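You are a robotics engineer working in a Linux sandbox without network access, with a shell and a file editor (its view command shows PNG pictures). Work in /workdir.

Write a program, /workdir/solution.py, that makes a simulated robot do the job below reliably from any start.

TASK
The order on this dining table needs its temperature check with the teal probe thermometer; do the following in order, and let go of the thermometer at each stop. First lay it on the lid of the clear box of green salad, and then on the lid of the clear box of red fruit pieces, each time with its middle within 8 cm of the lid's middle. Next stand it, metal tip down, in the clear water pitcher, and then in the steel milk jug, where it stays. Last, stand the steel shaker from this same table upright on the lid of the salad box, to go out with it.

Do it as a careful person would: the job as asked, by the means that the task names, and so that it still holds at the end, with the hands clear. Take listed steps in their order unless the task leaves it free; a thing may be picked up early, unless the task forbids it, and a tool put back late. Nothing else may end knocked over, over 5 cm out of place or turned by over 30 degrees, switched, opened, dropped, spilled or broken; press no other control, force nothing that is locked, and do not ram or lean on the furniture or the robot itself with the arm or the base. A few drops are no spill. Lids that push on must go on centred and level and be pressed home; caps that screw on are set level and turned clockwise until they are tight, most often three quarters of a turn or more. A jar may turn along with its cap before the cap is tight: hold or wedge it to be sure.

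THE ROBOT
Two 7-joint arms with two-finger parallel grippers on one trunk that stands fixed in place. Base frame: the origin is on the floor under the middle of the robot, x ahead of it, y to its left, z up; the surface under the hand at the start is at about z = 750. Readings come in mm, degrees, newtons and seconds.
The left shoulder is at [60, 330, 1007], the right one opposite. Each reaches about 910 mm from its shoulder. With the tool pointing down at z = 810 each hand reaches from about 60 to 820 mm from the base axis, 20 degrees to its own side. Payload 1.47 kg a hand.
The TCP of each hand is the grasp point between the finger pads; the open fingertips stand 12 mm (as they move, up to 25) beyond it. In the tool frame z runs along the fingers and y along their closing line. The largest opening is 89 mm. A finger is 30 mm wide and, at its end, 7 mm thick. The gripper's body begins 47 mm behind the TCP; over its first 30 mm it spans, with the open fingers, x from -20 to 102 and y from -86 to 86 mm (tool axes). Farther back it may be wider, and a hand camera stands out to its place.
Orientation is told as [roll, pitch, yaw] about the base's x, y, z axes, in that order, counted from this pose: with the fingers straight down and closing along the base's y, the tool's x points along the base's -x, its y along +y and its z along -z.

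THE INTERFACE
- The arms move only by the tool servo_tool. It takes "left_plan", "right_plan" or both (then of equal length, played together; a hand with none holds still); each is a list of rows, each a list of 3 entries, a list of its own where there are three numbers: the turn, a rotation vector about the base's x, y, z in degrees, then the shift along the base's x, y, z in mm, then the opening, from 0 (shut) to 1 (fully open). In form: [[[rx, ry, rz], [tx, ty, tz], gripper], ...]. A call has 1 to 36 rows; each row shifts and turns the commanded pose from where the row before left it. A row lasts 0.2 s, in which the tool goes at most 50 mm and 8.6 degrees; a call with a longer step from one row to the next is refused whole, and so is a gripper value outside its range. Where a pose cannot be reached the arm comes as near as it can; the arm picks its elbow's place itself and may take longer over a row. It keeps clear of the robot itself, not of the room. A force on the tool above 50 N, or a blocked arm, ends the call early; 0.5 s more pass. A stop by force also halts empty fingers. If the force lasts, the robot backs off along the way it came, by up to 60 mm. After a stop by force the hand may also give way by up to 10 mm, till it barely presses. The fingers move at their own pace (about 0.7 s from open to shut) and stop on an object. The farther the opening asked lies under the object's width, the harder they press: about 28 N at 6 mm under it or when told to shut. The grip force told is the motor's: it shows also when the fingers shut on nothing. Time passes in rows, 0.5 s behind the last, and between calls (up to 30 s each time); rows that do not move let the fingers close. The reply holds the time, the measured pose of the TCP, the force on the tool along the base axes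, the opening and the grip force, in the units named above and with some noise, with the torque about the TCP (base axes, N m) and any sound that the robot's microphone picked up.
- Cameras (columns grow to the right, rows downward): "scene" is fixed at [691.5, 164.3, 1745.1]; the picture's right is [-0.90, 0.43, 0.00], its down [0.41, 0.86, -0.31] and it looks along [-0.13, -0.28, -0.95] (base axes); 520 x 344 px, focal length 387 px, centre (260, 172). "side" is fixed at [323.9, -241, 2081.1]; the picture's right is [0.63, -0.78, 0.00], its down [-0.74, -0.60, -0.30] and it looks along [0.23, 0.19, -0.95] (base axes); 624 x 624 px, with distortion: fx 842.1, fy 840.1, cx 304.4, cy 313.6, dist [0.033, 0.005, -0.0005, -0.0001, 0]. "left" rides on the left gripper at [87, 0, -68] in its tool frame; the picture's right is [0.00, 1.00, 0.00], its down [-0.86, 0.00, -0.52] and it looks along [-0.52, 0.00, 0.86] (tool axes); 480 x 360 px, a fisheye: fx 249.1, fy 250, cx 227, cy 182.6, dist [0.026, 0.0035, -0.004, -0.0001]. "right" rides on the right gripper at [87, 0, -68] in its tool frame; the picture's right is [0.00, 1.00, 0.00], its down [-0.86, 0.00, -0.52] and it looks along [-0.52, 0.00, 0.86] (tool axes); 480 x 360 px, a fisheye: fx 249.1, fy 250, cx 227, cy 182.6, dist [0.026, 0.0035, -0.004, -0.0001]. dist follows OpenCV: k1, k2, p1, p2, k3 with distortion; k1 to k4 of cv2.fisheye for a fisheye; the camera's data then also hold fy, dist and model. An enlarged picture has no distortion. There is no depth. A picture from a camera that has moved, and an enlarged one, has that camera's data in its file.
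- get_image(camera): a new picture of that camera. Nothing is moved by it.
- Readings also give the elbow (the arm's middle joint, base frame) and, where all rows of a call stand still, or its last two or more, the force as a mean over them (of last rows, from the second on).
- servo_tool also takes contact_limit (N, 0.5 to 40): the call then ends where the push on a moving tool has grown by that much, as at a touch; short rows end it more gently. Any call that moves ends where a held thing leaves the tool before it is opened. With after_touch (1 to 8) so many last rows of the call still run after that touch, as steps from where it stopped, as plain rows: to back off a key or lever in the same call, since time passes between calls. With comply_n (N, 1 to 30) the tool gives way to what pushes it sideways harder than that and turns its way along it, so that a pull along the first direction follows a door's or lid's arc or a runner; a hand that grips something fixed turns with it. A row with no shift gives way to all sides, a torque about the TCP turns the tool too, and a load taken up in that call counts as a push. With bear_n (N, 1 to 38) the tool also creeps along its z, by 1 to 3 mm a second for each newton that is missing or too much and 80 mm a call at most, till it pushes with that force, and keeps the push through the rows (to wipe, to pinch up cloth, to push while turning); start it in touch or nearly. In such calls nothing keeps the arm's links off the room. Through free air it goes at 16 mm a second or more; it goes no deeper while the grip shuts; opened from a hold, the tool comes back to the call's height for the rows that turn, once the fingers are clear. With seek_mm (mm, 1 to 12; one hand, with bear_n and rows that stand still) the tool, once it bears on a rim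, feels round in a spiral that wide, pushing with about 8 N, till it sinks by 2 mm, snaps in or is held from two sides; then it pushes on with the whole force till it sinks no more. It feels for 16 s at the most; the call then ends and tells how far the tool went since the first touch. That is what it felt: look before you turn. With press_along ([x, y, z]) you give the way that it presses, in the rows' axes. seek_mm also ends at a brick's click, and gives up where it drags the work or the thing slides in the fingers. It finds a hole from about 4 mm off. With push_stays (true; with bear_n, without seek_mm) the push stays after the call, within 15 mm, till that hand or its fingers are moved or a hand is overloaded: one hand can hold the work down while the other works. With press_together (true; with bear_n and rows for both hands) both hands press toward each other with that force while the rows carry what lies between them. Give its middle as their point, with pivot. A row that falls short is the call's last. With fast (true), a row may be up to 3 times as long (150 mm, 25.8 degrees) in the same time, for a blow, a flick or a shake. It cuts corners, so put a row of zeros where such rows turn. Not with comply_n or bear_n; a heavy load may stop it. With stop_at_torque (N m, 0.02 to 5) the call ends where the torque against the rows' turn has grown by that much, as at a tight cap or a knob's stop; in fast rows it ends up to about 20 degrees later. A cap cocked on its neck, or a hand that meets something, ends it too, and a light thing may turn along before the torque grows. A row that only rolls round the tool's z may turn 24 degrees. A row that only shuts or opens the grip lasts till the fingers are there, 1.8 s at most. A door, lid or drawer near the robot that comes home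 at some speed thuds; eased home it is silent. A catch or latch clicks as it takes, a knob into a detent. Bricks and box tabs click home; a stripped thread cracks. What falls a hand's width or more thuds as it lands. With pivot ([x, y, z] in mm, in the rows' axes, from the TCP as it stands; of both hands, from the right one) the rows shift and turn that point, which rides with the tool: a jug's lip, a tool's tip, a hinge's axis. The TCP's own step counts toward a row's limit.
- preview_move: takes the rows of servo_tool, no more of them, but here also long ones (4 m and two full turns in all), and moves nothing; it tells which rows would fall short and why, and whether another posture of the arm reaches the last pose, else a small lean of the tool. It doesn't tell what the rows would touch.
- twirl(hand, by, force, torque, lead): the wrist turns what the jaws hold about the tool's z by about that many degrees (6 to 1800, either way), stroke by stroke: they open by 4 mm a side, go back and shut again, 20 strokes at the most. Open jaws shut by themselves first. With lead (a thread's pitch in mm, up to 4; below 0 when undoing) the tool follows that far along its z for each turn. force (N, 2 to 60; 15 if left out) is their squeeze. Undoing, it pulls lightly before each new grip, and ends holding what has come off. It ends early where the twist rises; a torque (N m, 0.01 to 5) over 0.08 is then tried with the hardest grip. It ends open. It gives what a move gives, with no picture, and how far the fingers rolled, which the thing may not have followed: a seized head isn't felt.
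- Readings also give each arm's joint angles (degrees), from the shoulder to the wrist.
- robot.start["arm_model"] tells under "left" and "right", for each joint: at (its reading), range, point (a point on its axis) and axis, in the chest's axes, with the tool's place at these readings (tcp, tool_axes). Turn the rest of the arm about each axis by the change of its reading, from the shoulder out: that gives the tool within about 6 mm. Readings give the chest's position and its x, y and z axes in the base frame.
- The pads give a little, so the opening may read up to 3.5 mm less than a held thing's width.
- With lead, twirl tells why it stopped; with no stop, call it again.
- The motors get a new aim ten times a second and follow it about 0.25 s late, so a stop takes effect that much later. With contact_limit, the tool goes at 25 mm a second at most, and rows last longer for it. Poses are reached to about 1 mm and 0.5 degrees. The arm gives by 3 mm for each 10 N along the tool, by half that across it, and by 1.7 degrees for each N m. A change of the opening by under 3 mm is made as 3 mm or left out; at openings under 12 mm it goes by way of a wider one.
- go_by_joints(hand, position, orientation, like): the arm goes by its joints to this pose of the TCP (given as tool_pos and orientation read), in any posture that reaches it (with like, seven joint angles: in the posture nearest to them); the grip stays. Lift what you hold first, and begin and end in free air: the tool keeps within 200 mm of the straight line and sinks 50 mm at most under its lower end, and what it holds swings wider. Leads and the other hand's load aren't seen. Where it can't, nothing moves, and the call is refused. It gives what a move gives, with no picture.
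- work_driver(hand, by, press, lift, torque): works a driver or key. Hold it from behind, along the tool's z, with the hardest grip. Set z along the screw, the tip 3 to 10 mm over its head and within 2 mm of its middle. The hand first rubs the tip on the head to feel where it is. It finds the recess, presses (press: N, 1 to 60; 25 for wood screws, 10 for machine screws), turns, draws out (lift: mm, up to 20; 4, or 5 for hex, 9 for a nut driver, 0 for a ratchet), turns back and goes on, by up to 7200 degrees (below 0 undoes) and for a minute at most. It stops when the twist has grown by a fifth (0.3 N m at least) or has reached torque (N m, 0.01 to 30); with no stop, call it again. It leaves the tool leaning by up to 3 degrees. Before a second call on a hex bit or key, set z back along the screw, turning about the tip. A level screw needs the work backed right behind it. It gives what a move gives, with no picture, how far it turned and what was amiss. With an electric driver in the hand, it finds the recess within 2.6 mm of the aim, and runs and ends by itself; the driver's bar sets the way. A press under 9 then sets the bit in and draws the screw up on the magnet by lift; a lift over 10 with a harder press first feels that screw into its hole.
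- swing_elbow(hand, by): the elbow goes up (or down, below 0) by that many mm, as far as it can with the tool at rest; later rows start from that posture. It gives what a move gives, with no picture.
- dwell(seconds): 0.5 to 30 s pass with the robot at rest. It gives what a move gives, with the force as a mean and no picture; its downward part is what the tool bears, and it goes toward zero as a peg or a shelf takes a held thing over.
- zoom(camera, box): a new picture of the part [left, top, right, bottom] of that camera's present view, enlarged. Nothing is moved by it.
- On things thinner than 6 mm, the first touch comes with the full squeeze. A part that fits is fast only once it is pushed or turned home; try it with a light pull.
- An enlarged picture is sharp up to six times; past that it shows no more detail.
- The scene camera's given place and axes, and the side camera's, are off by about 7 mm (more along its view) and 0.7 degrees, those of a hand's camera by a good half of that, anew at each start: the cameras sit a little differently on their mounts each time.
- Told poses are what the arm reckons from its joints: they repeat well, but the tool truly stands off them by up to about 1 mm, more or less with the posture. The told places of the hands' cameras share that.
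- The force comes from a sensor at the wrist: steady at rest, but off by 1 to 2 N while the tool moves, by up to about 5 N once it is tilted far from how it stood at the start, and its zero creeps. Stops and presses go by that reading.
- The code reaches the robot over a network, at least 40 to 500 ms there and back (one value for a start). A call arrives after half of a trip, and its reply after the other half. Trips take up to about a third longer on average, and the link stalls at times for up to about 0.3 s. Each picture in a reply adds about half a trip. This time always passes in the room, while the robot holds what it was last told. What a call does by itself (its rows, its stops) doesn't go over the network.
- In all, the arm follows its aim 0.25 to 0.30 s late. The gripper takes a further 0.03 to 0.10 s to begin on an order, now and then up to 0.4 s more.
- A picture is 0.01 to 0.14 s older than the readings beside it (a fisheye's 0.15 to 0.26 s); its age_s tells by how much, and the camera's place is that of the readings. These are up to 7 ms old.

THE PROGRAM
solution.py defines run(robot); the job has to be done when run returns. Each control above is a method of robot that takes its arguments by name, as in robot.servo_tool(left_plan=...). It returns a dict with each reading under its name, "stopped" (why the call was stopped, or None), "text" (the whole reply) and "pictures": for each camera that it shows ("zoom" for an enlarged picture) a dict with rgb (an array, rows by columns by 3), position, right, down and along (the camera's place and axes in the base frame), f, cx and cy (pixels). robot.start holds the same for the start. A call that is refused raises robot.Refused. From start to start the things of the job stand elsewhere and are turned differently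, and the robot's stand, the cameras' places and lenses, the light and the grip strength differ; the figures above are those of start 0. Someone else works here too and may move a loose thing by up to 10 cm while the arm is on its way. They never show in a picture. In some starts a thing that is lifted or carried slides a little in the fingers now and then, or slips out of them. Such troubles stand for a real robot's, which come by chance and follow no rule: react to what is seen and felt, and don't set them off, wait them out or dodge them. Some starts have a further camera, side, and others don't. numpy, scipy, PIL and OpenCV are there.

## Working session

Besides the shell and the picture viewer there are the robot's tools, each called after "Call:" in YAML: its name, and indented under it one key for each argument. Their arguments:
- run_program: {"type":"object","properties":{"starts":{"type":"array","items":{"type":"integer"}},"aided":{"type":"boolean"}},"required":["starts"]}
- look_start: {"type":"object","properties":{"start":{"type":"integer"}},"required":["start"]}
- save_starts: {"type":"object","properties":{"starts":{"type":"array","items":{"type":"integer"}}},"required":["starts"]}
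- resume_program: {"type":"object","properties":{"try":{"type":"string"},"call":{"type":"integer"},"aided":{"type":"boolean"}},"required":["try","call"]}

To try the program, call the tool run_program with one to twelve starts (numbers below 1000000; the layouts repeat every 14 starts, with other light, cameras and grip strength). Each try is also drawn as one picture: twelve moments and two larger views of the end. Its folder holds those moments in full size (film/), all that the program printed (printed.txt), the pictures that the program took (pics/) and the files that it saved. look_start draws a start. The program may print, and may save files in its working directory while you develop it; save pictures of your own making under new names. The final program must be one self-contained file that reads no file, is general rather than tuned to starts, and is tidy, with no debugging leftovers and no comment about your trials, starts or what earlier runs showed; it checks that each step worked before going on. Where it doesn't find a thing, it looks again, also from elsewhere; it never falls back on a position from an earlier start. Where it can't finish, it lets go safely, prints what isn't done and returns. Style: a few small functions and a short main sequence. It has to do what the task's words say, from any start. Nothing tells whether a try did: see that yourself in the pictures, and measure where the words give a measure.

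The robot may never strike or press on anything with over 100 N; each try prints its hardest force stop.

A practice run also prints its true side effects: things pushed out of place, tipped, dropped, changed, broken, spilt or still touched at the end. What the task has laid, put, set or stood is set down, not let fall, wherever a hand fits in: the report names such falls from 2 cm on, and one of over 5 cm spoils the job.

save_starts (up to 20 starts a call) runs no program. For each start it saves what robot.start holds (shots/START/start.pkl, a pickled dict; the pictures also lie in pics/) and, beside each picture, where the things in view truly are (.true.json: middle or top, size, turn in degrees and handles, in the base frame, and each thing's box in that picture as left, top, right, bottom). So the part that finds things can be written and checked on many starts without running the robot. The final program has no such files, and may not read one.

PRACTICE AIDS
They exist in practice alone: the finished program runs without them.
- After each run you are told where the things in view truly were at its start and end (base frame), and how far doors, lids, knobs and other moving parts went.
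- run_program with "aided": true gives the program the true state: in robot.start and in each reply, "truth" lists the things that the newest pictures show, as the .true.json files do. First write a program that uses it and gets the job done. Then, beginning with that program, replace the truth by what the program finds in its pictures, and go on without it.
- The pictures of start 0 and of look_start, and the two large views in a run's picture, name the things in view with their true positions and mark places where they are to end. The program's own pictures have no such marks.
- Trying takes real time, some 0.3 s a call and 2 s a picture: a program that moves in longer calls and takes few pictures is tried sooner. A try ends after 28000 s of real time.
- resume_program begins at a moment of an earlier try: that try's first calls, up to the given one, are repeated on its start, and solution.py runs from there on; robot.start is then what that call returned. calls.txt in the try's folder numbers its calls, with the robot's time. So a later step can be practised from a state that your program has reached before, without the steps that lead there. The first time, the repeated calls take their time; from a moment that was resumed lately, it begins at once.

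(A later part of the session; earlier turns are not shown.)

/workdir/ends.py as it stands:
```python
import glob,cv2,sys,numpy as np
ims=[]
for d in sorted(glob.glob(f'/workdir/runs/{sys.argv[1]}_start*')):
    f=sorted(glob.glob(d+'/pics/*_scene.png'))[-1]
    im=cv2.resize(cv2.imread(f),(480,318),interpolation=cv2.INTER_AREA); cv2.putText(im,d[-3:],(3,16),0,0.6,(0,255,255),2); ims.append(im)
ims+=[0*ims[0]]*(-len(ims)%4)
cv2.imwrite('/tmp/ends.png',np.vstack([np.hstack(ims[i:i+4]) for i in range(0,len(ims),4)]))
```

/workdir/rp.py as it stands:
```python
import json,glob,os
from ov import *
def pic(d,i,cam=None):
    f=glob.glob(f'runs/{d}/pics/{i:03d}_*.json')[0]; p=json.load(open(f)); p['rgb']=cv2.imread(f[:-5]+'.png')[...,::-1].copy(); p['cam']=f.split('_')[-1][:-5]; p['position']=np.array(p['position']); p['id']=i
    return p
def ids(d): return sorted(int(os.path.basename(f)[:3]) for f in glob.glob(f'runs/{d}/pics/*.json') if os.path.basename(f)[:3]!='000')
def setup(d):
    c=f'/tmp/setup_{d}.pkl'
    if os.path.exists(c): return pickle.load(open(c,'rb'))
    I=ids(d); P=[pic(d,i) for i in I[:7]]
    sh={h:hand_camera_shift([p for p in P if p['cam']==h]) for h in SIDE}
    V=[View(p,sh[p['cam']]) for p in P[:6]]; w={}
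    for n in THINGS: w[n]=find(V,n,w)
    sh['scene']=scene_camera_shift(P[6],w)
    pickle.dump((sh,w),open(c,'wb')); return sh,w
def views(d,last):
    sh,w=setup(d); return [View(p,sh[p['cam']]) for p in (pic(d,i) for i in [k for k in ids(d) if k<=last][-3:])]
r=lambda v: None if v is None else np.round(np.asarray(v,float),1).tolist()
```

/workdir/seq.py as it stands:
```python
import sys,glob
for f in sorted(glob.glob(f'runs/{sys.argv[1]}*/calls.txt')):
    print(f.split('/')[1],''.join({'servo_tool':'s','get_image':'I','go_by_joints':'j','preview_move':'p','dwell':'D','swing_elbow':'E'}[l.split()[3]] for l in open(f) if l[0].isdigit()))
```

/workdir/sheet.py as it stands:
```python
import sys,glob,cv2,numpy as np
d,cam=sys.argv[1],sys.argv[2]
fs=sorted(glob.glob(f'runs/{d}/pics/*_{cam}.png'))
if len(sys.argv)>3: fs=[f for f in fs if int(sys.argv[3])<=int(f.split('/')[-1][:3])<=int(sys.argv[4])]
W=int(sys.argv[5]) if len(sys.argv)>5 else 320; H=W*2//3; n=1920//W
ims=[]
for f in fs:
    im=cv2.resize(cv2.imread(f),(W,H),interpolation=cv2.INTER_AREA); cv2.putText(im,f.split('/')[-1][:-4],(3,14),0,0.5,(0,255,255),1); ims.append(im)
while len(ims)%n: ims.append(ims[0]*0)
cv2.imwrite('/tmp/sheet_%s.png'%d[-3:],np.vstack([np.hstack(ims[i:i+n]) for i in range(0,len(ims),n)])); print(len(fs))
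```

View /tmp/ends.png

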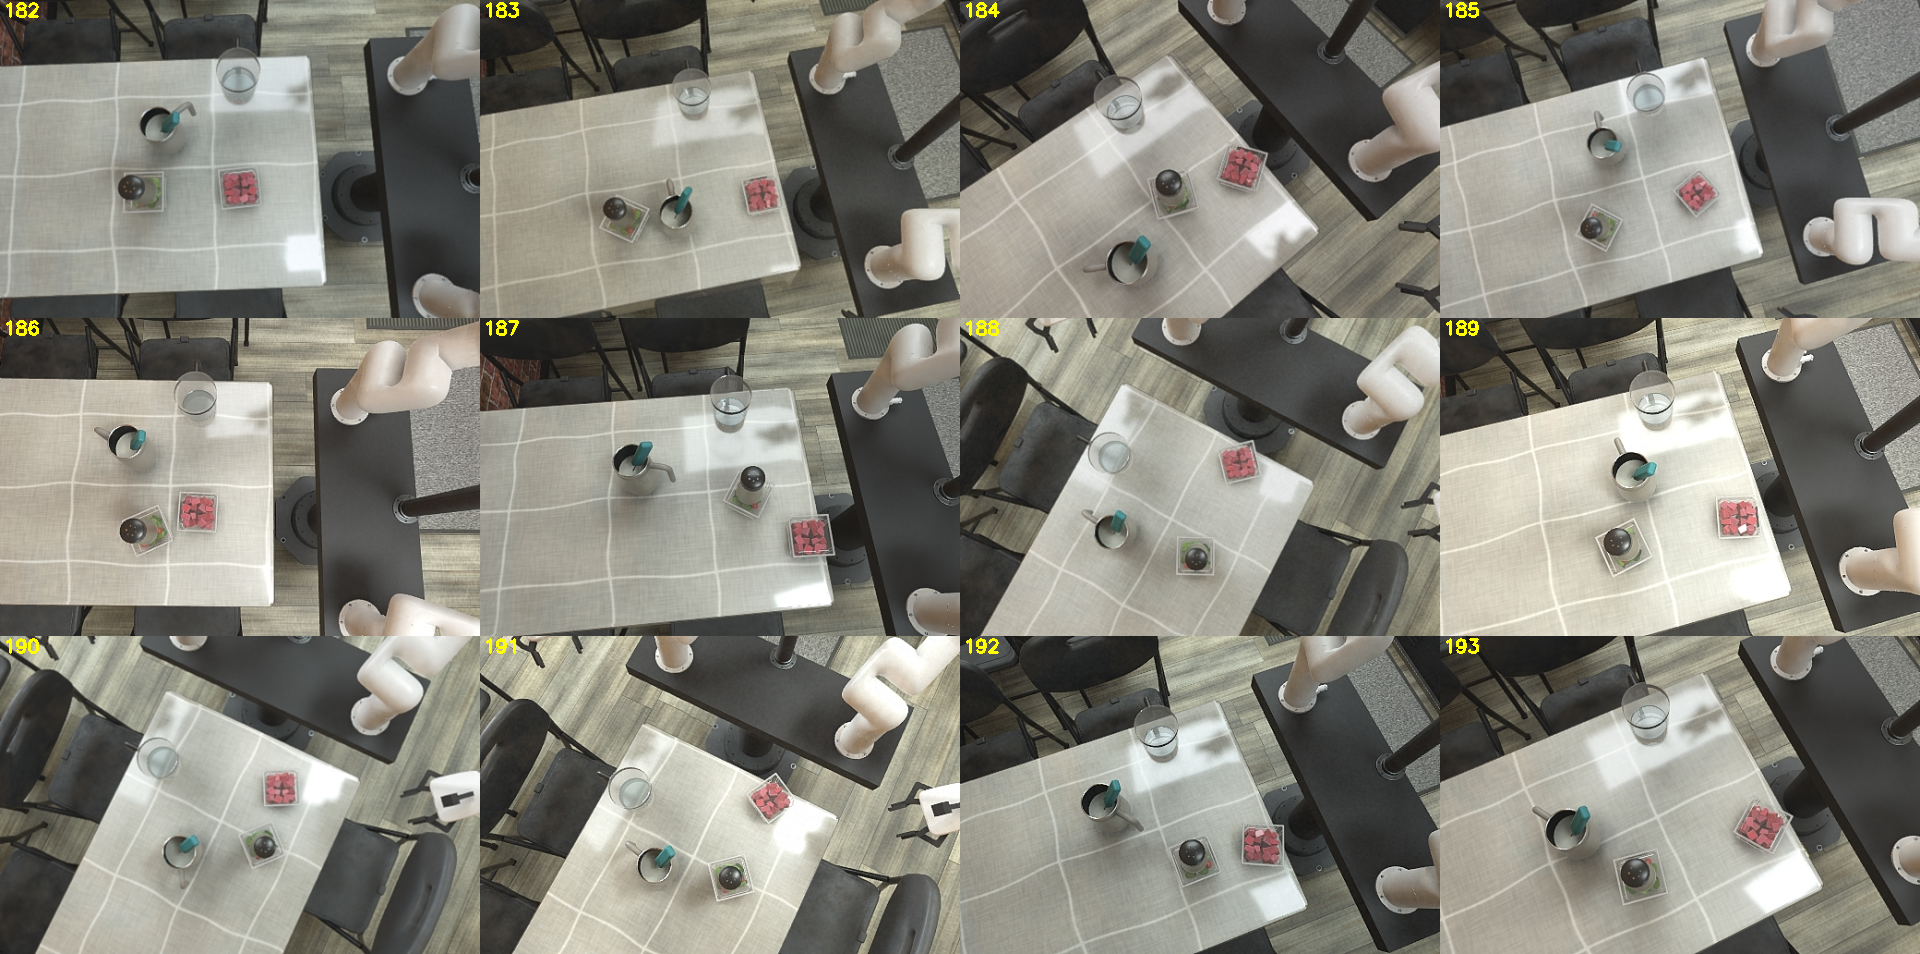

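View /tmp/x.png

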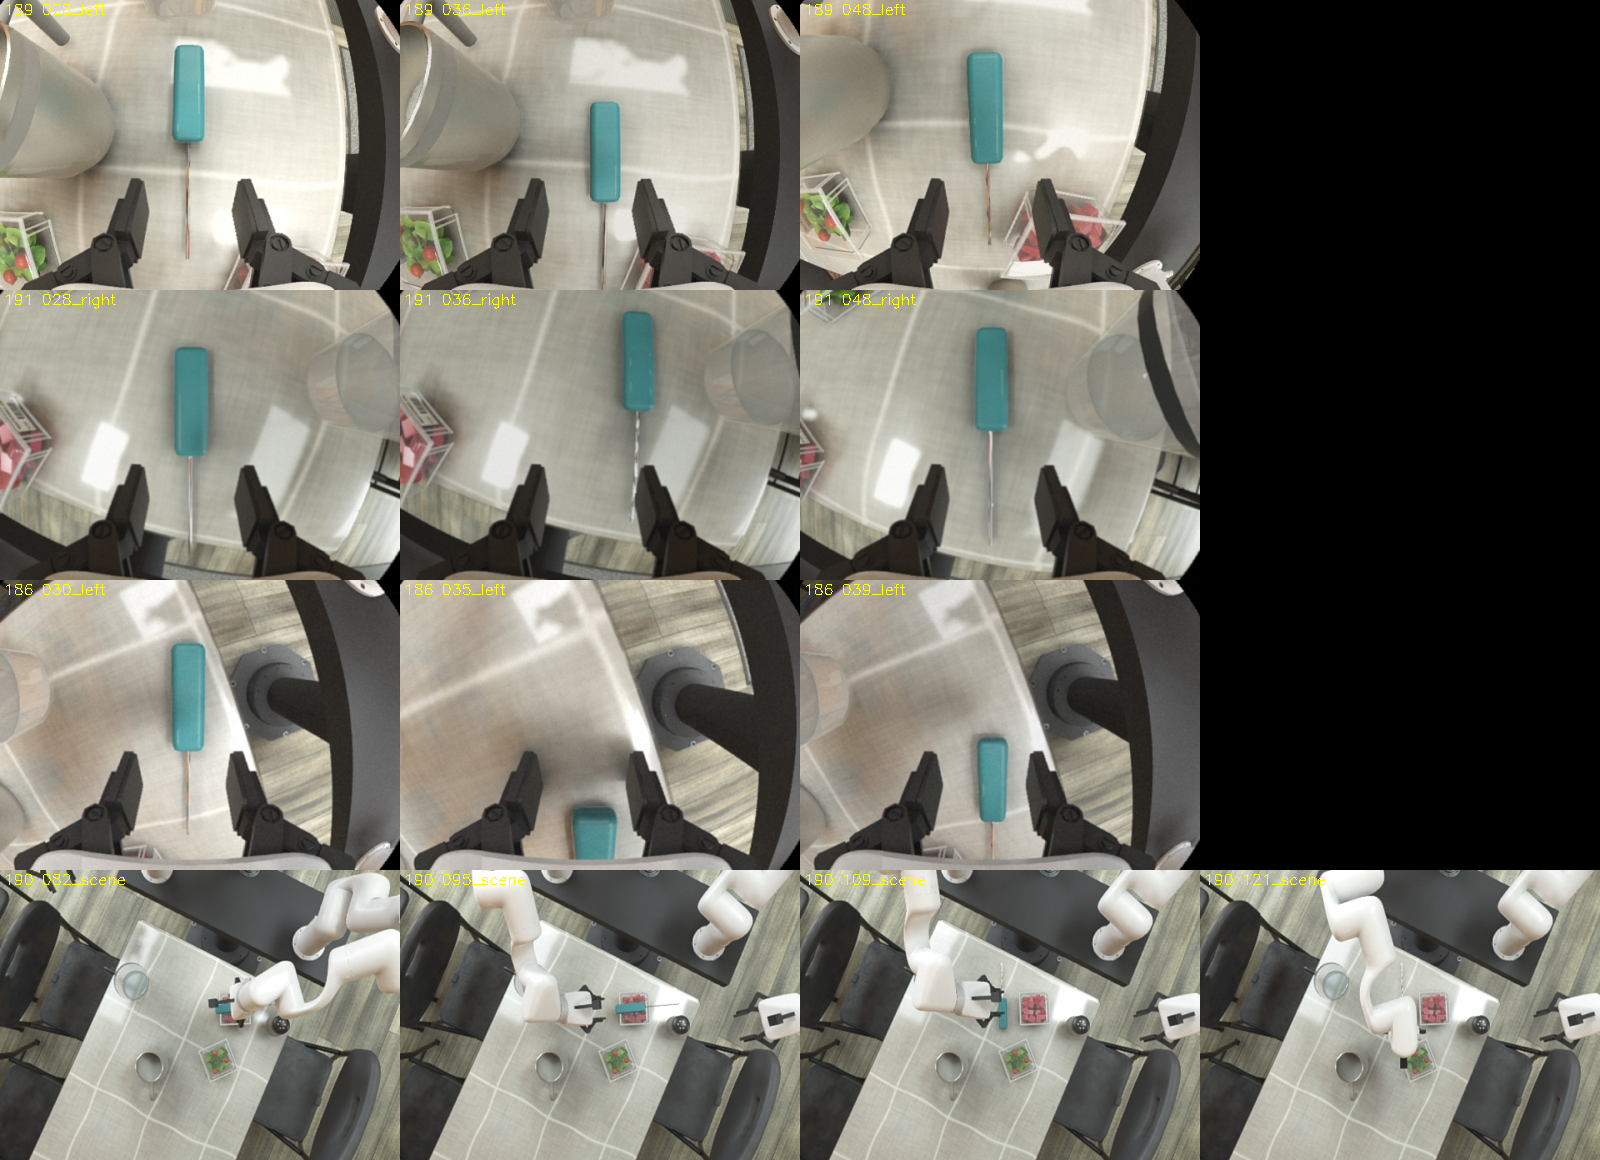

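Call:
run_program:
  starts: [194,195,196,197,198,199,200,201,202,203,204,205]
  aided: false

```text
start 194: the program ran to its end; ended at 334 s after 160 calls; force stops 0; side effects: none; picture: runs/048_start194/film.png
truly, at the start (base frame, mm): probe thermometer middle [460.0, -138.0, 760.0], turned -76.0 degrees; salad box middle [639.0, 139.0, 780.0], turned 73.0 degrees; fruit box middle [413.0, 53.0, 780.0], turned -173.0 degrees; water pitcher top [590.0, -250.0, 754.0], turned -100.0 degrees; oregano shaker middle [490.0, 280.0, 815.0], turned 0.0 degrees; water pitcher middle [590.0, -279.0, 830.0], turned 0.0 degrees
truly, at the end (base frame, mm): probe thermometer middle [706.0, -98.0, 859.0], turned 152.0 degrees; salad box middle [639.0, 139.0, 780.0], turned 73.0 degrees; fruit box middle [413.0, 53.0, 780.0], turned -173.0 degrees; water pitcher top [590.0, -250.0, 754.0], turned -100.0 degrees; oregano shaker middle [642.0, 134.0, 875.0], turned -20.0 degrees; water pitcher middle [590.0, -279.0, 830.0], turned 0.0 degrees

start 195: the program ran to its end; ended at 317 s after 150 calls; force stops 0; side effects: none; picture: runs/048_start195/film.png
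truly, at the start (base frame, mm): probe thermometer middle [312.0, -4.0, 760.0], turned -85.0 degrees; salad box middle [603.0, 82.0, 780.0], turned 132.0 degrees; fruit box middle [446.0, 31.0, 780.0], turned -108.0 degrees; water pitcher top [490.0, -300.0, 754.0], turned -100.0 degrees; oregano shaker middle [390.0, 230.0, 815.0], turned 0.0 degrees; water pitcher middle [490.0, -329.0, 830.0], turned 0.0 degrees; milk jug middle [755.0, -101.0, 825.0], turned -5.0 degrees
truly, at the end (base frame, mm): probe thermometer middle [749.0, -72.0, 859.0], turned -170.0 degrees; salad box middle [603.0, 82.0, 780.0], turned 132.0 degrees; fruit box middle [446.0, 31.0, 780.0], turned -108.0 degrees; oregano shaker middle [604.0, 76.0, 875.0], turned -21.0 degrees; water pitcher middle [490.0, -329.0, 830.0], turned 0.0 degrees

start 196: the program ran to its end; ended at 385 s after 158 calls; force stops 0; side effects: none; picture: runs/048_start196/film.png
truly, at the start (base frame, mm): probe thermometer middle [474.0, -134.0, 760.0], turned 77.0 degrees; salad box middle [868.0, 10.0, 780.0], turned 90.0 degrees; fruit box middle [598.0, 7.0, 780.0], turned -86.0 degrees; water pitcher top [590.0, -300.0, 754.0], turned -100.0 degrees; oregano shaker middle [490.0, 230.0, 815.0], turned 0.0 degrees; water pitcher middle [590.0, -329.0, 830.0], turned 0.0 degrees; milk jug middle [785.0, -175.0, 825.0], turned -53.0 degrees
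truly, at the end (base frame, mm): probe thermometer middle [800.0, -159.0, 859.0], turned 180.0 degrees; salad box middle [868.0, 10.0, 780.0], turned 90.0 degrees; fruit box middle [598.0, 7.0, 780.0], turned -86.0 degrees; water pitcher top [590.0, -300.0, 754.0], turned -100.0 degrees; oregano shaker middle [864.0, 6.0, 875.0], turned -65.0 degrees; water pitcher middle [590.0, -329.0, 830.0], turned 0.0 degrees

start 197: the program ran to its end; ended at 338 s after 151 calls; force stops 0; side effects: none; picture: runs/048_start197/film.png
truly, at the start (base frame, mm): probe thermometer middle [428.0, -186.0, 760.0], turned -176.0 degrees; salad box middle [810.0, 47.0, 780.0], turned -125.0 degrees; fruit box middle [384.0, 50.0, 780.0], turned 0.0 degrees; water pitcher top [540.0, -300.0, 754.0], turned -100.0 degrees; oregano shaker middle [440.0, 230.0, 815.0], turned 0.0 degrees; water pitcher middle [540.0, -329.0, 830.0], turned 0.0 degrees; milk jug middle [652.0, 49.0, 825.0], turned 4.0 degrees
truly, at the end (base frame, mm): probe thermometer middle [642.0, 74.0, 859.0], turned -140.0 degrees; salad box middle [810.0, 47.0, 780.0], turned -125.0 degrees; fruit box middle [384.0, 50.0, 780.0], turned 0.0 degrees; water pitcher top [540.0, -300.0, 754.0], turned -100.0 degrees; oregano shaker middle [815.0, 49.0, 875.0], turned -80.0 degrees; water pitcher middle [540.0, -328.0, 830.0], turned 0.0 degrees

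start 198: the program ran to its end; ended at 452 s after 228 calls; force stops 0; side effects: none; picture: runs/048_start198/film.png
truly, at the start (base frame, mm): probe thermometer middle [408.0, -43.0, 760.0], turned -6.0 degrees; salad box middle [572.0, 67.0, 780.0], turned 68.0 degrees; fruit box middle [380.0, 123.0, 780.0], turned -56.0 degrees; water pitcher top [540.0, -200.0, 754.0], turned -100.0 degrees; oregano shaker middle [440.0, 330.0, 815.0], turned 0.0 degrees; water pitcher middle [540.0, -229.0, 830.0], turned 0.0 degrees; milk jug middle [778.0, 134.0, 825.0], turned 60.0 degrees
truly, at the end (base frame, mm): probe thermometer middle [744.0, 148.0, 859.0], turned -175.0 degrees; salad box middle [572.0, 67.0, 780.0], turned 68.0 degrees; fruit box middle [380.0, 123.0, 780.0], turned -56.0 degrees; oregano shaker middle [575.0, 69.0, 875.0], turned -23.0 degrees; water pitcher middle [539.0, -228.0, 830.0], turned 0.0 degrees

start 199: the program ran to its end; ended at 318 s after 150 calls; force stops 0; side effects: none; picture: runs/048_start199/film.png
truly, at the start (base frame, mm): probe thermometer middle [315.0, -222.0, 760.0], turned 95.0 degrees; salad box middle [748.0, 107.0, 780.0], turned 48.0 degrees; fruit box middle [417.0, 84.0, 780.0], turned 115.0 degrees; oregano shaker middle [390.0, 280.0, 815.0], turned 0.0 degrees; water pitcher middle [490.0, -279.0, 830.0], turned 0.0 degrees; milk jug middle [657.0, -163.0, 825.0], turned -1.0 degrees
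truly, at the end (base frame, mm): probe thermometer middle [653.0, -127.0, 859.0], turned 140.0 degrees; salad box middle [748.0, 107.0, 780.0], turned 48.0 degrees; fruit box middle [417.0, 84.0, 780.0], turned 115.0 degrees; water pitcher top [490.0, -250.0, 754.0], turned -100.0 degrees; oregano shaker middle [752.0, 106.0, 875.0], turned -112.0 degrees; water pitcher middle [490.0, -279.0, 830.0], turned 0.0 degrees

start 200: the program ran to its end; ended at 421 s after 195 calls; force stops 0; side effects: none; picture: runs/048_start200/film.png
truly, at the start (base frame, mm): probe thermometer middle [378.0, -152.0, 760.0], turned -111.0 degrees; salad box middle [676.0, 75.0, 780.0], turned -155.0 degrees; fruit box middle [534.0, 20.0, 780.0], turned 88.0 degrees; water pitcher top [540.0, -300.0, 754.0], turned -100.0 degrees; oregano shaker middle [440.0, 230.0, 815.0], turned 0.0 degrees; water pitcher middle [540.0, -329.0, 830.0], turned 0.0 degrees
truly, at the end (base frame, mm): probe thermometer middle [715.0, -159.0, 859.0], turned -178.0 degrees; salad box middle [676.0, 75.0, 780.0], turned -155.0 degrees; fruit box middle [534.0, 20.0, 780.0], turned 88.0 degrees; water pitcher top [540.0, -300.0, 754.0], turned -100.0 degrees; oregano shaker middle [679.0, 74.0, 875.0], turned -22.0 degrees; water pitcher middle [540.0, -329.0, 830.0], turned 0.0 degrees

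start 201: the program ran to its end; ended at 371 s after 172 calls; force stops 0; side effects: none; picture: runs/048_start201/film.png
truly, at the start (base frame, mm): probe thermometer middle [464.0, -211.0, 760.0], turned 0.0 degrees; salad box middle [512.0, -32.0, 780.0], turned -122.0 degrees; fruit box middle [358.0, 105.0, 780.0], turned 178.0 degrees; oregano shaker middle [440.0, 230.0, 815.0], turned 0.0 degrees; water pitcher middle [540.0, -329.0, 830.0], turned 0.0 degrees
truly, at the end (base frame, mm): probe thermometer middle [818.0, -118.0, 859.0], turned -170.0 degrees; salad box middle [512.0, -32.0, 780.0], turned -122.0 degrees; fruit box middle [358.0, 105.0, 780.0], turned 178.0 degrees; oregano shaker middle [517.0, -29.0, 875.0], turned -33.0 degrees; water pitcher middle [540.0, -329.0, 830.0], turned 0.0 degrees

start 202: the program ran to its end; ended at 343 s after 149 calls; force stops 0; side effects: none; picture: runs/048_start202/film.png
truly, at the start (base frame, mm): probe thermometer middle [410.0, -175.0, 760.0], turned 92.0 degrees; salad box middle [687.0, 56.0, 780.0], turned 117.0 degrees; fruit box middle [375.0, 42.0, 780.0], turned -139.0 degrees; water pitcher top [540.0, -300.0, 754.0], turned -100.0 degrees; oregano shaker middle [440.0, 230.0, 815.0], turned 0.0 degrees; water pitcher middle [540.0, -329.0, 830.0], turned 0.0 degrees
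truly, at the end (base frame, mm): probe thermometer middle [724.0, -187.0, 859.0], turned 169.0 degrees; salad box middle [687.0, 56.0, 780.0], turned 117.0 degrees; fruit box middle [375.0, 42.0, 780.0], turned -139.0 degrees; water pitcher top [540.0, -300.0, 754.0], turned -100.0 degrees; oregano shaker middle [689.0, 55.0, 875.0], turned -31.0 degrees; water pitcher middle [540.0, -329.0, 830.0], turned 0.0 degrees

start 203: the program ran to its end; ended at 392 s after 165 calls; force stops 0; side effects: none; picture: runs/048_start203/film.png
truly, at the start (base frame, mm): probe thermometer middle [460.0, -42.0, 760.0], turned -85.0 degrees; salad box middle [661.0, 113.0, 780.0], turned 103.0 degrees; fruit box middle [350.0, 112.0, 780.0], turned -102.0 degrees; oregano shaker middle [390.0, 280.0, 815.0], turned 0.0 degrees; water pitcher middle [490.0, -279.0, 830.0], turned 0.0 degrees; milk jug middle [598.0, -83.0, 825.0], turned 11.0 degrees
truly, at the end (base frame, mm): probe thermometer middle [585.0, -51.0, 859.0], turned 150.0 degrees; salad box middle [661.0, 113.0, 780.0], turned 103.0 degrees; fruit box middle [350.0, 112.0, 780.0], turned -102.0 degrees; oregano shaker middle [664.0, 111.0, 875.0], turned -20.0 degrees; water pitcher middle [490.0, -279.0, 830.0], turned 0.0 degrees

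start 204: the program ran to its end; ended at 397 s after 158 calls; force stops 0; side effects: none; picture: runs/048_start204/film.png
truly, at the start (base frame, mm): probe thermometer middle [492.0, -8.0, 760.0], turned 5.0 degrees; salad box middle [587.0, 184.0, 780.0], turned 138.0 degrees; fruit box middle [402.0, 164.0, 780.0], turned 118.0 degrees; water pitcher top [490.0, -200.0, 754.0], turned -100.0 degrees; oregano shaker middle [390.0, 330.0, 815.0], turned 0.0 degrees; water pitcher middle [490.0, -229.0, 830.0], turned 0.0 degrees; milk jug middle [731.0, -11.0, 825.0], turned 120.0 degrees
truly, at the end (base frame, mm): probe thermometer middle [698.0, -23.0, 859.0], turned 149.0 degrees; salad box middle [587.0, 184.0, 780.0], turned 138.0 degrees; fruit box middle [402.0, 164.0, 780.0], turned 118.0 degrees; oregano shaker middle [587.0, 183.0, 875.0], turned -20.0 degrees; water pitcher middle [490.0, -229.0, 830.0], turned 0.0 degrees

start 205: the program ran to its end; ended at 339 s after 161 calls; force stops 0; side effects: none; picture: runs/048_start205/film.png
truly, at the start (base frame, mm): probe thermometer middle [410.0, -54.0, 760.0], turned 15.0 degrees; salad box middle [631.0, 166.0, 780.0], turned 131.0 degrees; fruit box middle [365.0, 172.0, 780.0], turned 62.0 degrees; water pitcher top [540.0, -200.0, 754.0], turned -100.0 degrees; oregano shaker middle [440.0, 330.0, 815.0], turned 0.0 degrees; water pitcher middle [540.0, -229.0, 830.0], turned 0.0 degrees; milk jug middle [693.0, -65.0, 825.0], turned -11.0 degrees
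truly, at the end (base frame, mm): probe thermometer middle [691.0, -33.0, 859.0], turned 146.0 degrees; salad box middle [631.0, 166.0, 780.0], turned 131.0 degrees; fruit box middle [365.0, 172.0, 780.0], turned 62.0 degrees; oregano shaker middle [632.0, 166.0, 875.0], turned -20.0 degrees; water pitcher middle [539.0, -229.0, 830.0], turned -1.0 degrees
```

```bash
cd /workdir && python seq.py 048; cat runs/048_start*/printed.txt; python verify.py 048; python ends.py 048; python sheet.py 048_start198 scene; python sheet.py 048_start200 scene
```

```text
048_start194 sssjjIIjjIIjjIIIjpspssIIIsIsspsIIIssssIIIsjpspssIIIsIsspsIIIssssIIIsjjpspssIIIsIsspsIIIpsIIIssssIIIsjjpspssIIIsIsspsIIIssssIIIsjpspssIIIsIsspsIIIssssIIIsjIIIIII
048_start195 ssjsjIIjjIIjjIIIjpspssIIIsIsspsIIIssssIIIpssIIIsIsspsIIIssssIIIsjjpspssIIIsIsspsIIIssssIIIsjpspssIIIsIsspsIIIssssIIIsjpspssIIIsIsspsIIIssssIIIsjIIIIII
048_start196 ssjsjIIjjIIjjIIIjpspssIIIsIsspsIIIssssIIIspsjpspssIIIsIsspsIIIssssIIIsjjpspssIIIsIsspsIIIssssIIIsjpspssIIIsIsspsIIIssssIIIsjjpspssIIIsIsspsIIIssssIIIsjIIIIII
048_start197 ssjsjIIjjIIjjIIIpspssIIIsIsspsIIIssssIIIpssIIIsIsspsIIIssssIIIsjjpspssIIIsIsspsIIIssssIIIsjpspssIIIsIsspsIIIssssIIIsjjpspssIIIsIsspsIIIssssIIIsjIIIIII
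048_start198 sssjjIIjjIIjjIIIjpspssIIIsIsspsDssIIIsjpspssIIIsIsspsIIIssssIIIsjjpspssIIIsIsspsIIIssssIIIsjjpspssIIIsIsspsIIIssssIIIsjjpspssIIIsIsspsIIIpsIIIpsIIIpsIIIpsIIIpsIIIpsssssIIIpssIIIsIsspsIIIssssIIIsjjpspssIIIsIsspsIIIssssIIIsjIIIIII
048_start199 ssjjIIjjIIjjIIIjpspssIIIsIsspsIIIssssIIIpssIIIsIsspsIIIssssIIIsjpspssIIIsIsspsIIIssssIIIsjjpspssIIIsIsspsIIIssssIIIsjpspssIIIsIsspsIIIssssIIIsjIIIIII
048_start200 ssjjIIjjIIjjIIIjpspssIIIsIsspsDssIIIsjpspssIIIsIsspsIIIssssIIIsjpspssIIIsIsspsIIIssssIIIsjjpspssIIIsIsspsIIIssssIIIsjpspssIIIsIsspsIIIssssIIIsjjpspssIIIsIssssIIIsjpspssIIIsIsspsIIIssssIIIsjIIIIII
048_start201 ssjjIIjjIIjjIIIjpspssIIIsIssIIIsjjpspssIIIsIsspsIIIssssIIIsjjpspssIIIsIsspsIIIssssIIIsjjpspssIIIsIsspsIIIssssIIIsjpspssIIIsIsspsIIIssssIIIsjpspssIIIsIsspsIIIssssIIIsjIIIIII
048_start202 ssjjIIjjIIjjIIIjpspssIIIsIsspsIIIssssIIIpssIIIsIsspsIIIssssIIIsjjpspssIIIsIsspsIIIssssIIIsjpspssIIIsIsspsIIIssssIIIsjpspssIIIsIsspsIIIssssIIIsjIIIIII
048_start203 ssjsjIIjjIIjjIIIjpspssIIIIIIpssIIIsIsspsIIIssssIIIsjpspssIIIsIsspsIIIssssIIIsjjpspssIIIsIsspsIIIssssIIIsjjpspssIIIsIsspsIIIssssIIIsjjpspssIIIsIsspsIIIssssIIIsjIIIIII
048_start204 sssjsjIIjjIIjjIIIjpspssIIIsIsspsIIIssssIIIsjjpspssIIIsIsspsIIIssssIIIsjjpspssIIIsIsspsIIIssssIIIsjjpspssIIIsIsspsIIIssssIIIsjjpspssIIIsIsspsIIIssssIIIsjIIIIII
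048_start205 ssjjIIjjIIjjIIIjpspssIIIsIsspsIIIssssIIIsjjpspssIIIsIsspsIIIssssIIIsjjpspssIIIsIsspsIIIssssIIIsjjpspssIIIsIsspsIIIpsIIIssssIIIsjjpspssIIIsIsspsIIIssssIIIsjIIIIII
048_start194 50:salad off 41 z 820 | 81:fruit off 44 z 820 | 118:water tip off 40 z 755 | 148:milk  tip off 45 z 755 | 175:milk  tip off 48 z 755
048_start195 50:salad off 42 z 820 | 76:fruit off 43 z 820 | 108:water tip off 44 z 755 | 137:milk  tip off 47 z 755 | 164:milk  tip off 47 z 755
048_start197 50:salad off 42 z 820 | 76:fruit off 43 z 820 | 107:water tip off 46 z 755 | 136:milk  tip off 50 z 755 | 165:milk  tip off 75 z 928
048_start196 51:salad off 42 z 820 | 87:fruit off 43 z 820 | 119:water tip off 45 z 755 | 148:milk  tip off 48 z 755 | 176:milk  tip off 50 z 755
048_start199 49:salad off 43 z 820 | 75:fruit off 44 z 820 | 106:water tip off 43 z 755 | 136:milk  tip off 49 z 755 | 163:milk  tip off 69 z 755
048_start198 76:salad off 46 z 820 | 107:fruit off 43 z 820 | 138:water tip off 43 z 755 | 195:water tip off 47 z 755 | 218:milk  tip off 54 z 755 | 245:milk  tip off 53 z 755
048_start201 71:salad off 34 z 826 | 103:fruit off 42 z 820 | 134:water tip off 46 z 755 | 162:milk  tip off 48 z 755 | 188:milk  tip off 47 z 755
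048_start200 75:salad off 41 z 820 | 105:fruit off 42 z 820 | 136:water tip off 46 z 755 | 165:milk  tip off 48 z 755 | 186:milk  tip off 45 z 755 | 212:milk  tip off 48 z 755
048_start202 49:salad off 44 z 820 | 75:fruit off 42 z 820 | 107:water tip off 44 z 755 | 136:milk  tip off 44 z 755 | 163:milk  tip off 47 z 755
048_start203 62:salad off 42 z 820 | 93:fruit off 42 z 820 | 125:water tip off 45 z 755 | 155:milk  tip off 49 z 755 | 183:none
048_start204 52:salad off 43 z 820 | 85:fruit off 41 z 820 | 117:water tip off 42 z 755 | 147:milk  tip off 49 z 755 | 175:milk  tip off 49 z 755
048_start205 49:salad off 42 z 820 | 82:fruit off 41 z 820 | 114:water tip off 46 z 755 | 149:milk  tip off 54 z 755 | 177:milk  tip off 43 z 755
29
23
```

View /tmp/ends.png

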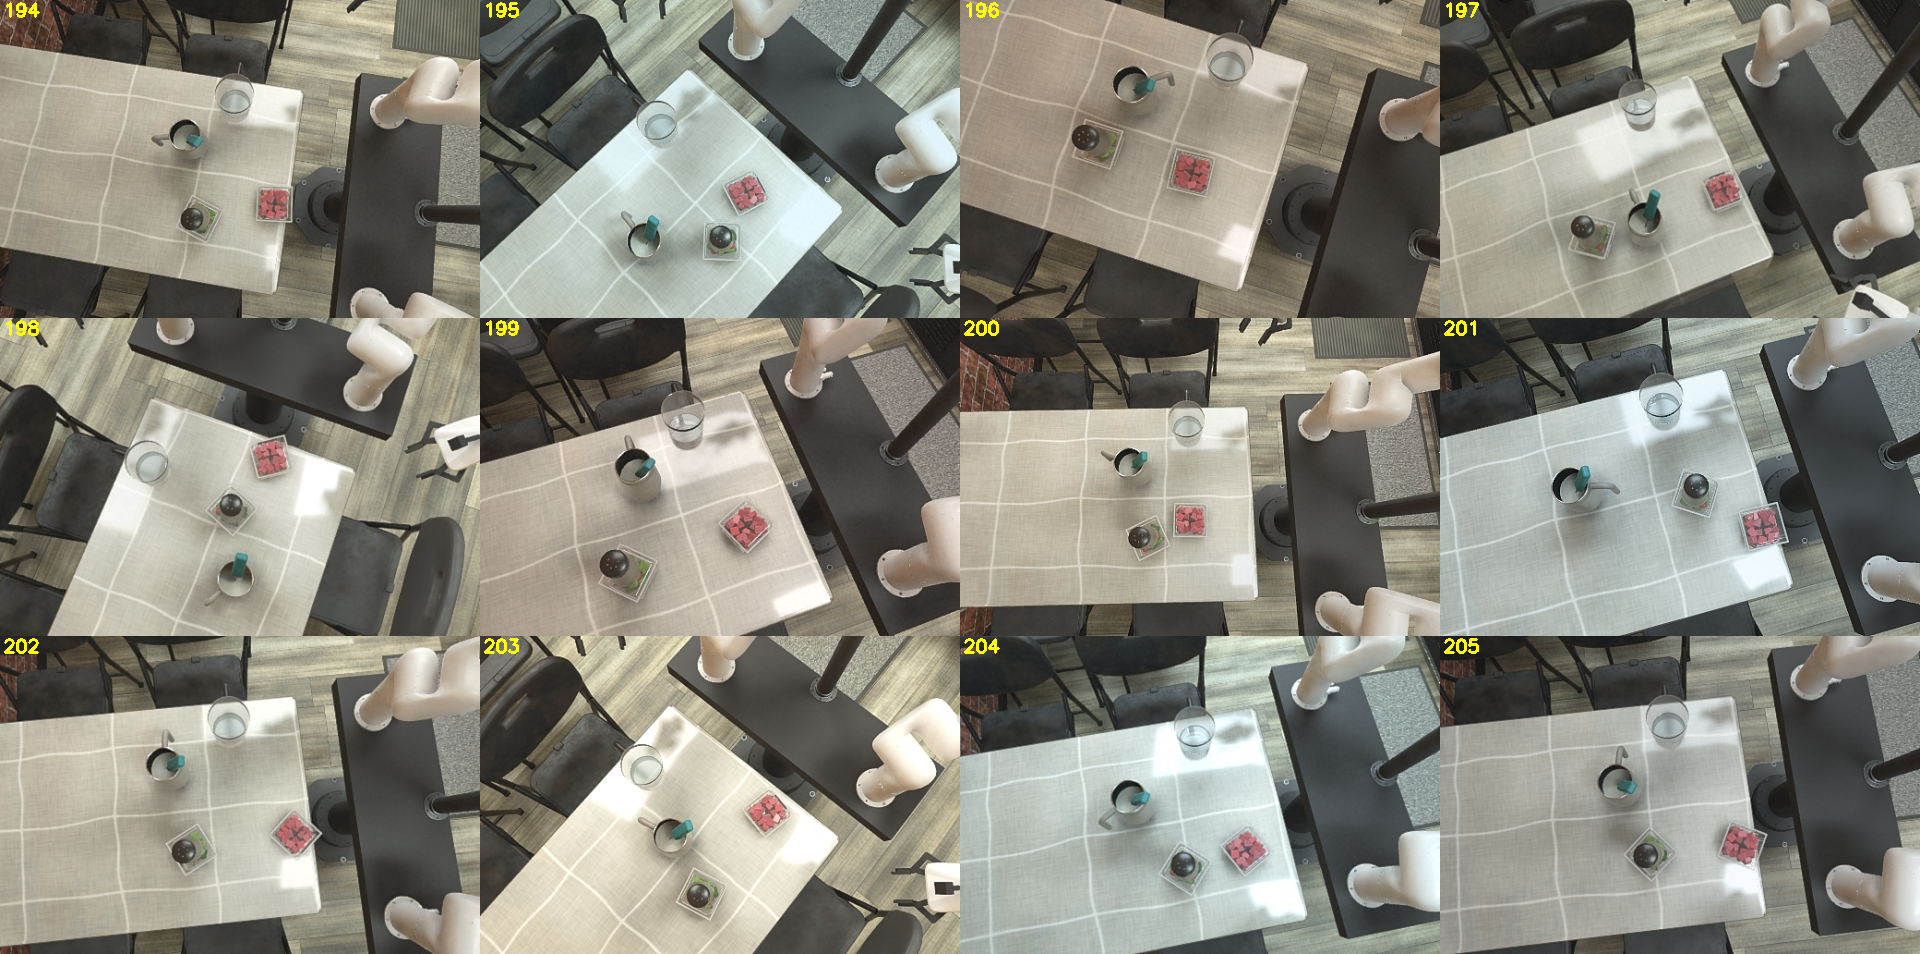

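View /tmp/sheet_198.png

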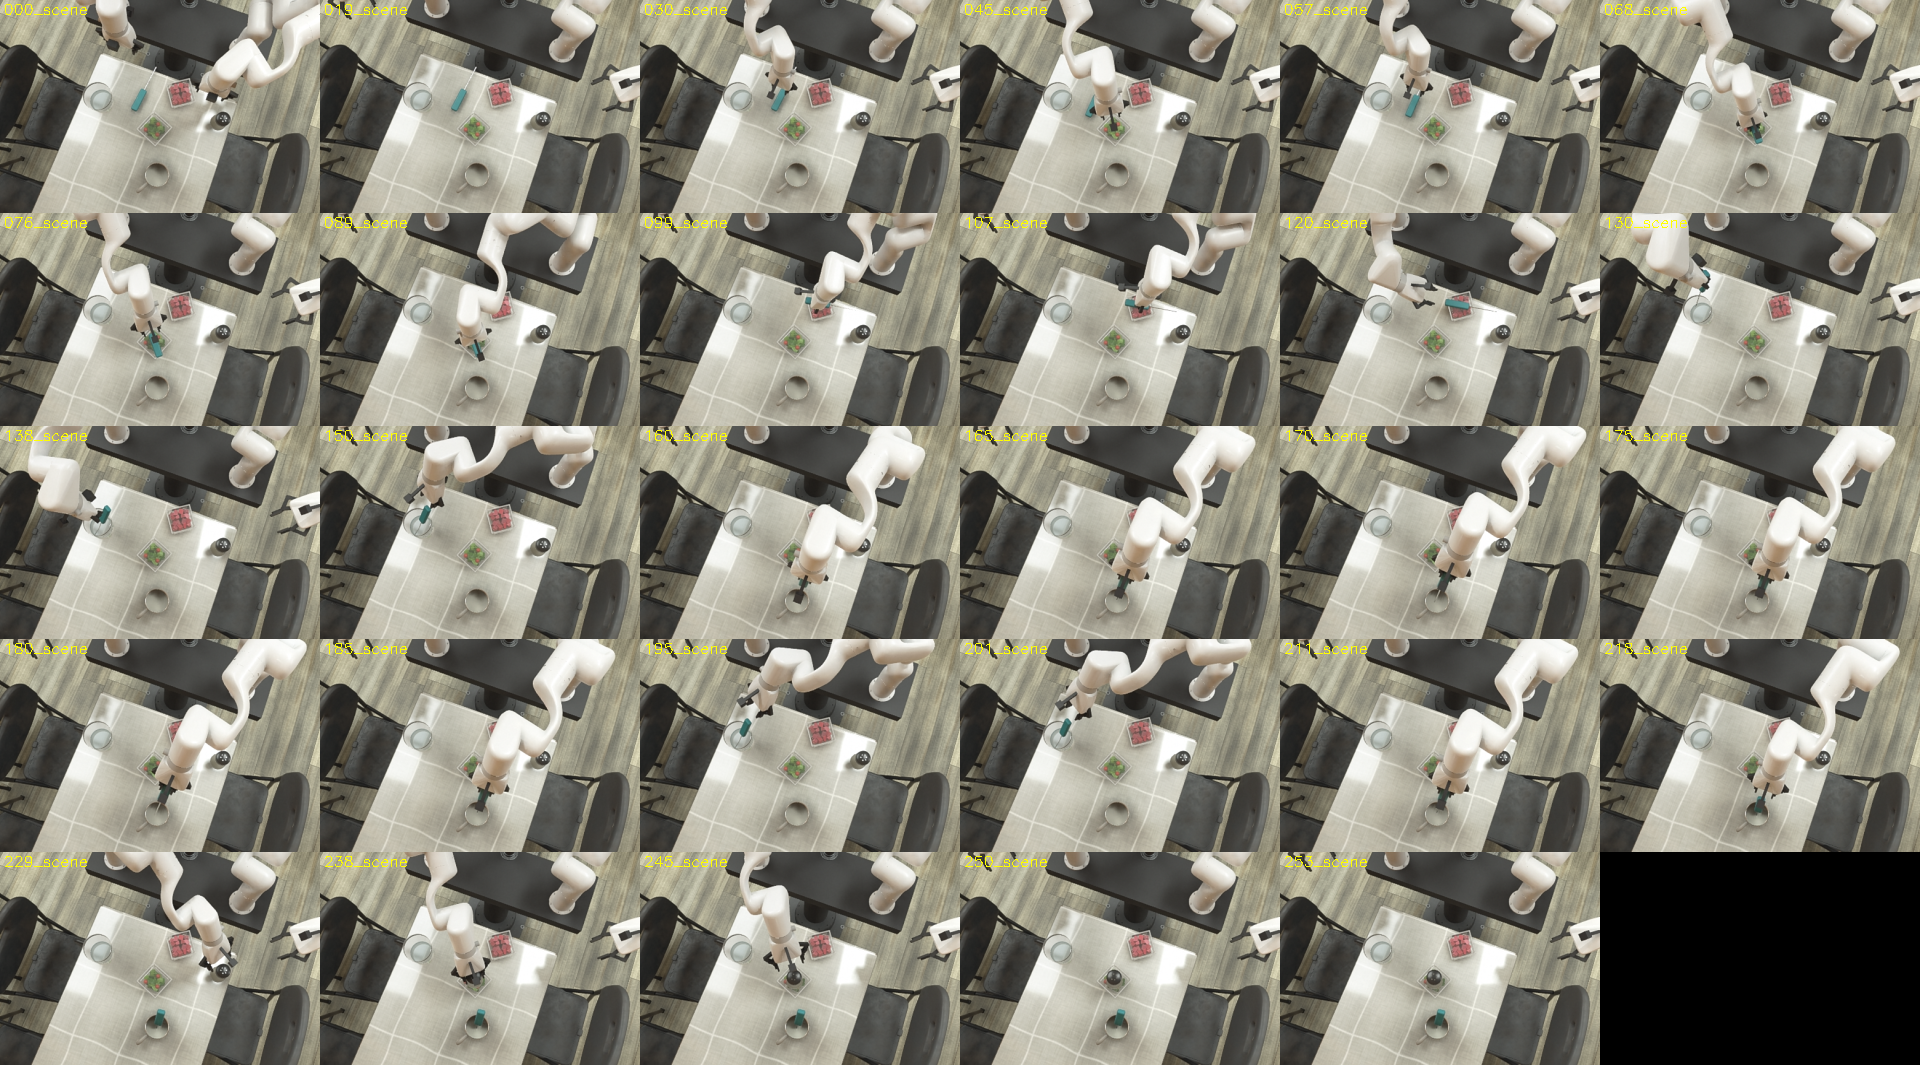

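View /tmp/sheet_200.png

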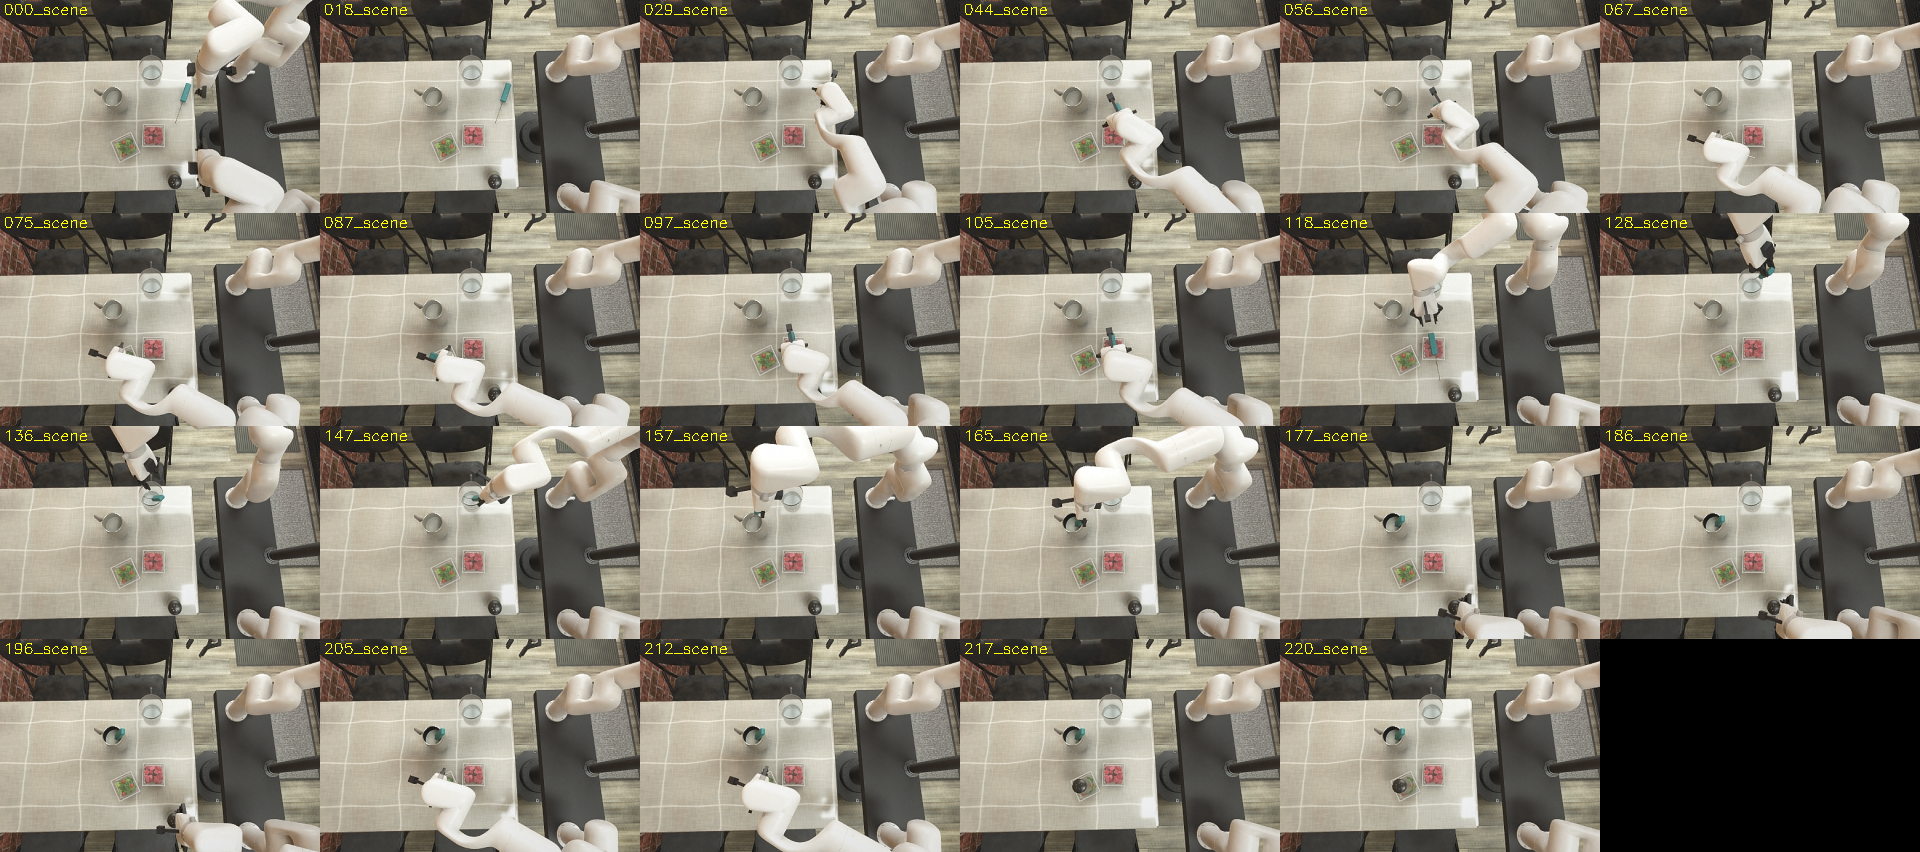

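```bash
cd /workdir && md5sum solution.py runs/047_start182/solution.py runs/048_start205/solution.py; grep -cE "truth|open\(|pickle|imwrite|imread" solution.py; python - <<'E'
import glob,cv2,numpy as np
rows=[]
for run,st,lo,hi in (('048',201,1,55),('048',203,1,50),('047',187,50,90),('047',187,100,142),('047',191,66,105)):
    fs=[f for f in sorted(glob.glob(f'/workdir/runs/{run}_start{st}/pics/*_scene.png')) if lo<=int(f.split('/')[-1][:3])<=hi][:4]
    ims=[]
    for f in fs:
        im=cv2.resize(cv2.imread(f),(400,265),interpolation=cv2.INTER_AREA); cv2.putText(im,f'{st} '+f.split('/')[-1][:-4],(3,14),0,0.5,(0,255,255),1); ims.append(im)
    ims+= [ims[0]*0]*(4-len(ims)); rows.append(np.hstack(ims))
cv2.imwrite('/tmp/x.png',np.vstack(rows))
E
```

```text
6cdd29cac6f6255fca9bfdb05d69c39d  solution.py
6cdd29cac6f6255fca9bfdb05d69c39d  runs/047_start182/solution.py
6cdd29cac6f6255fca9bfdb05d69c39d  runs/048_start205/solution.py
0
```

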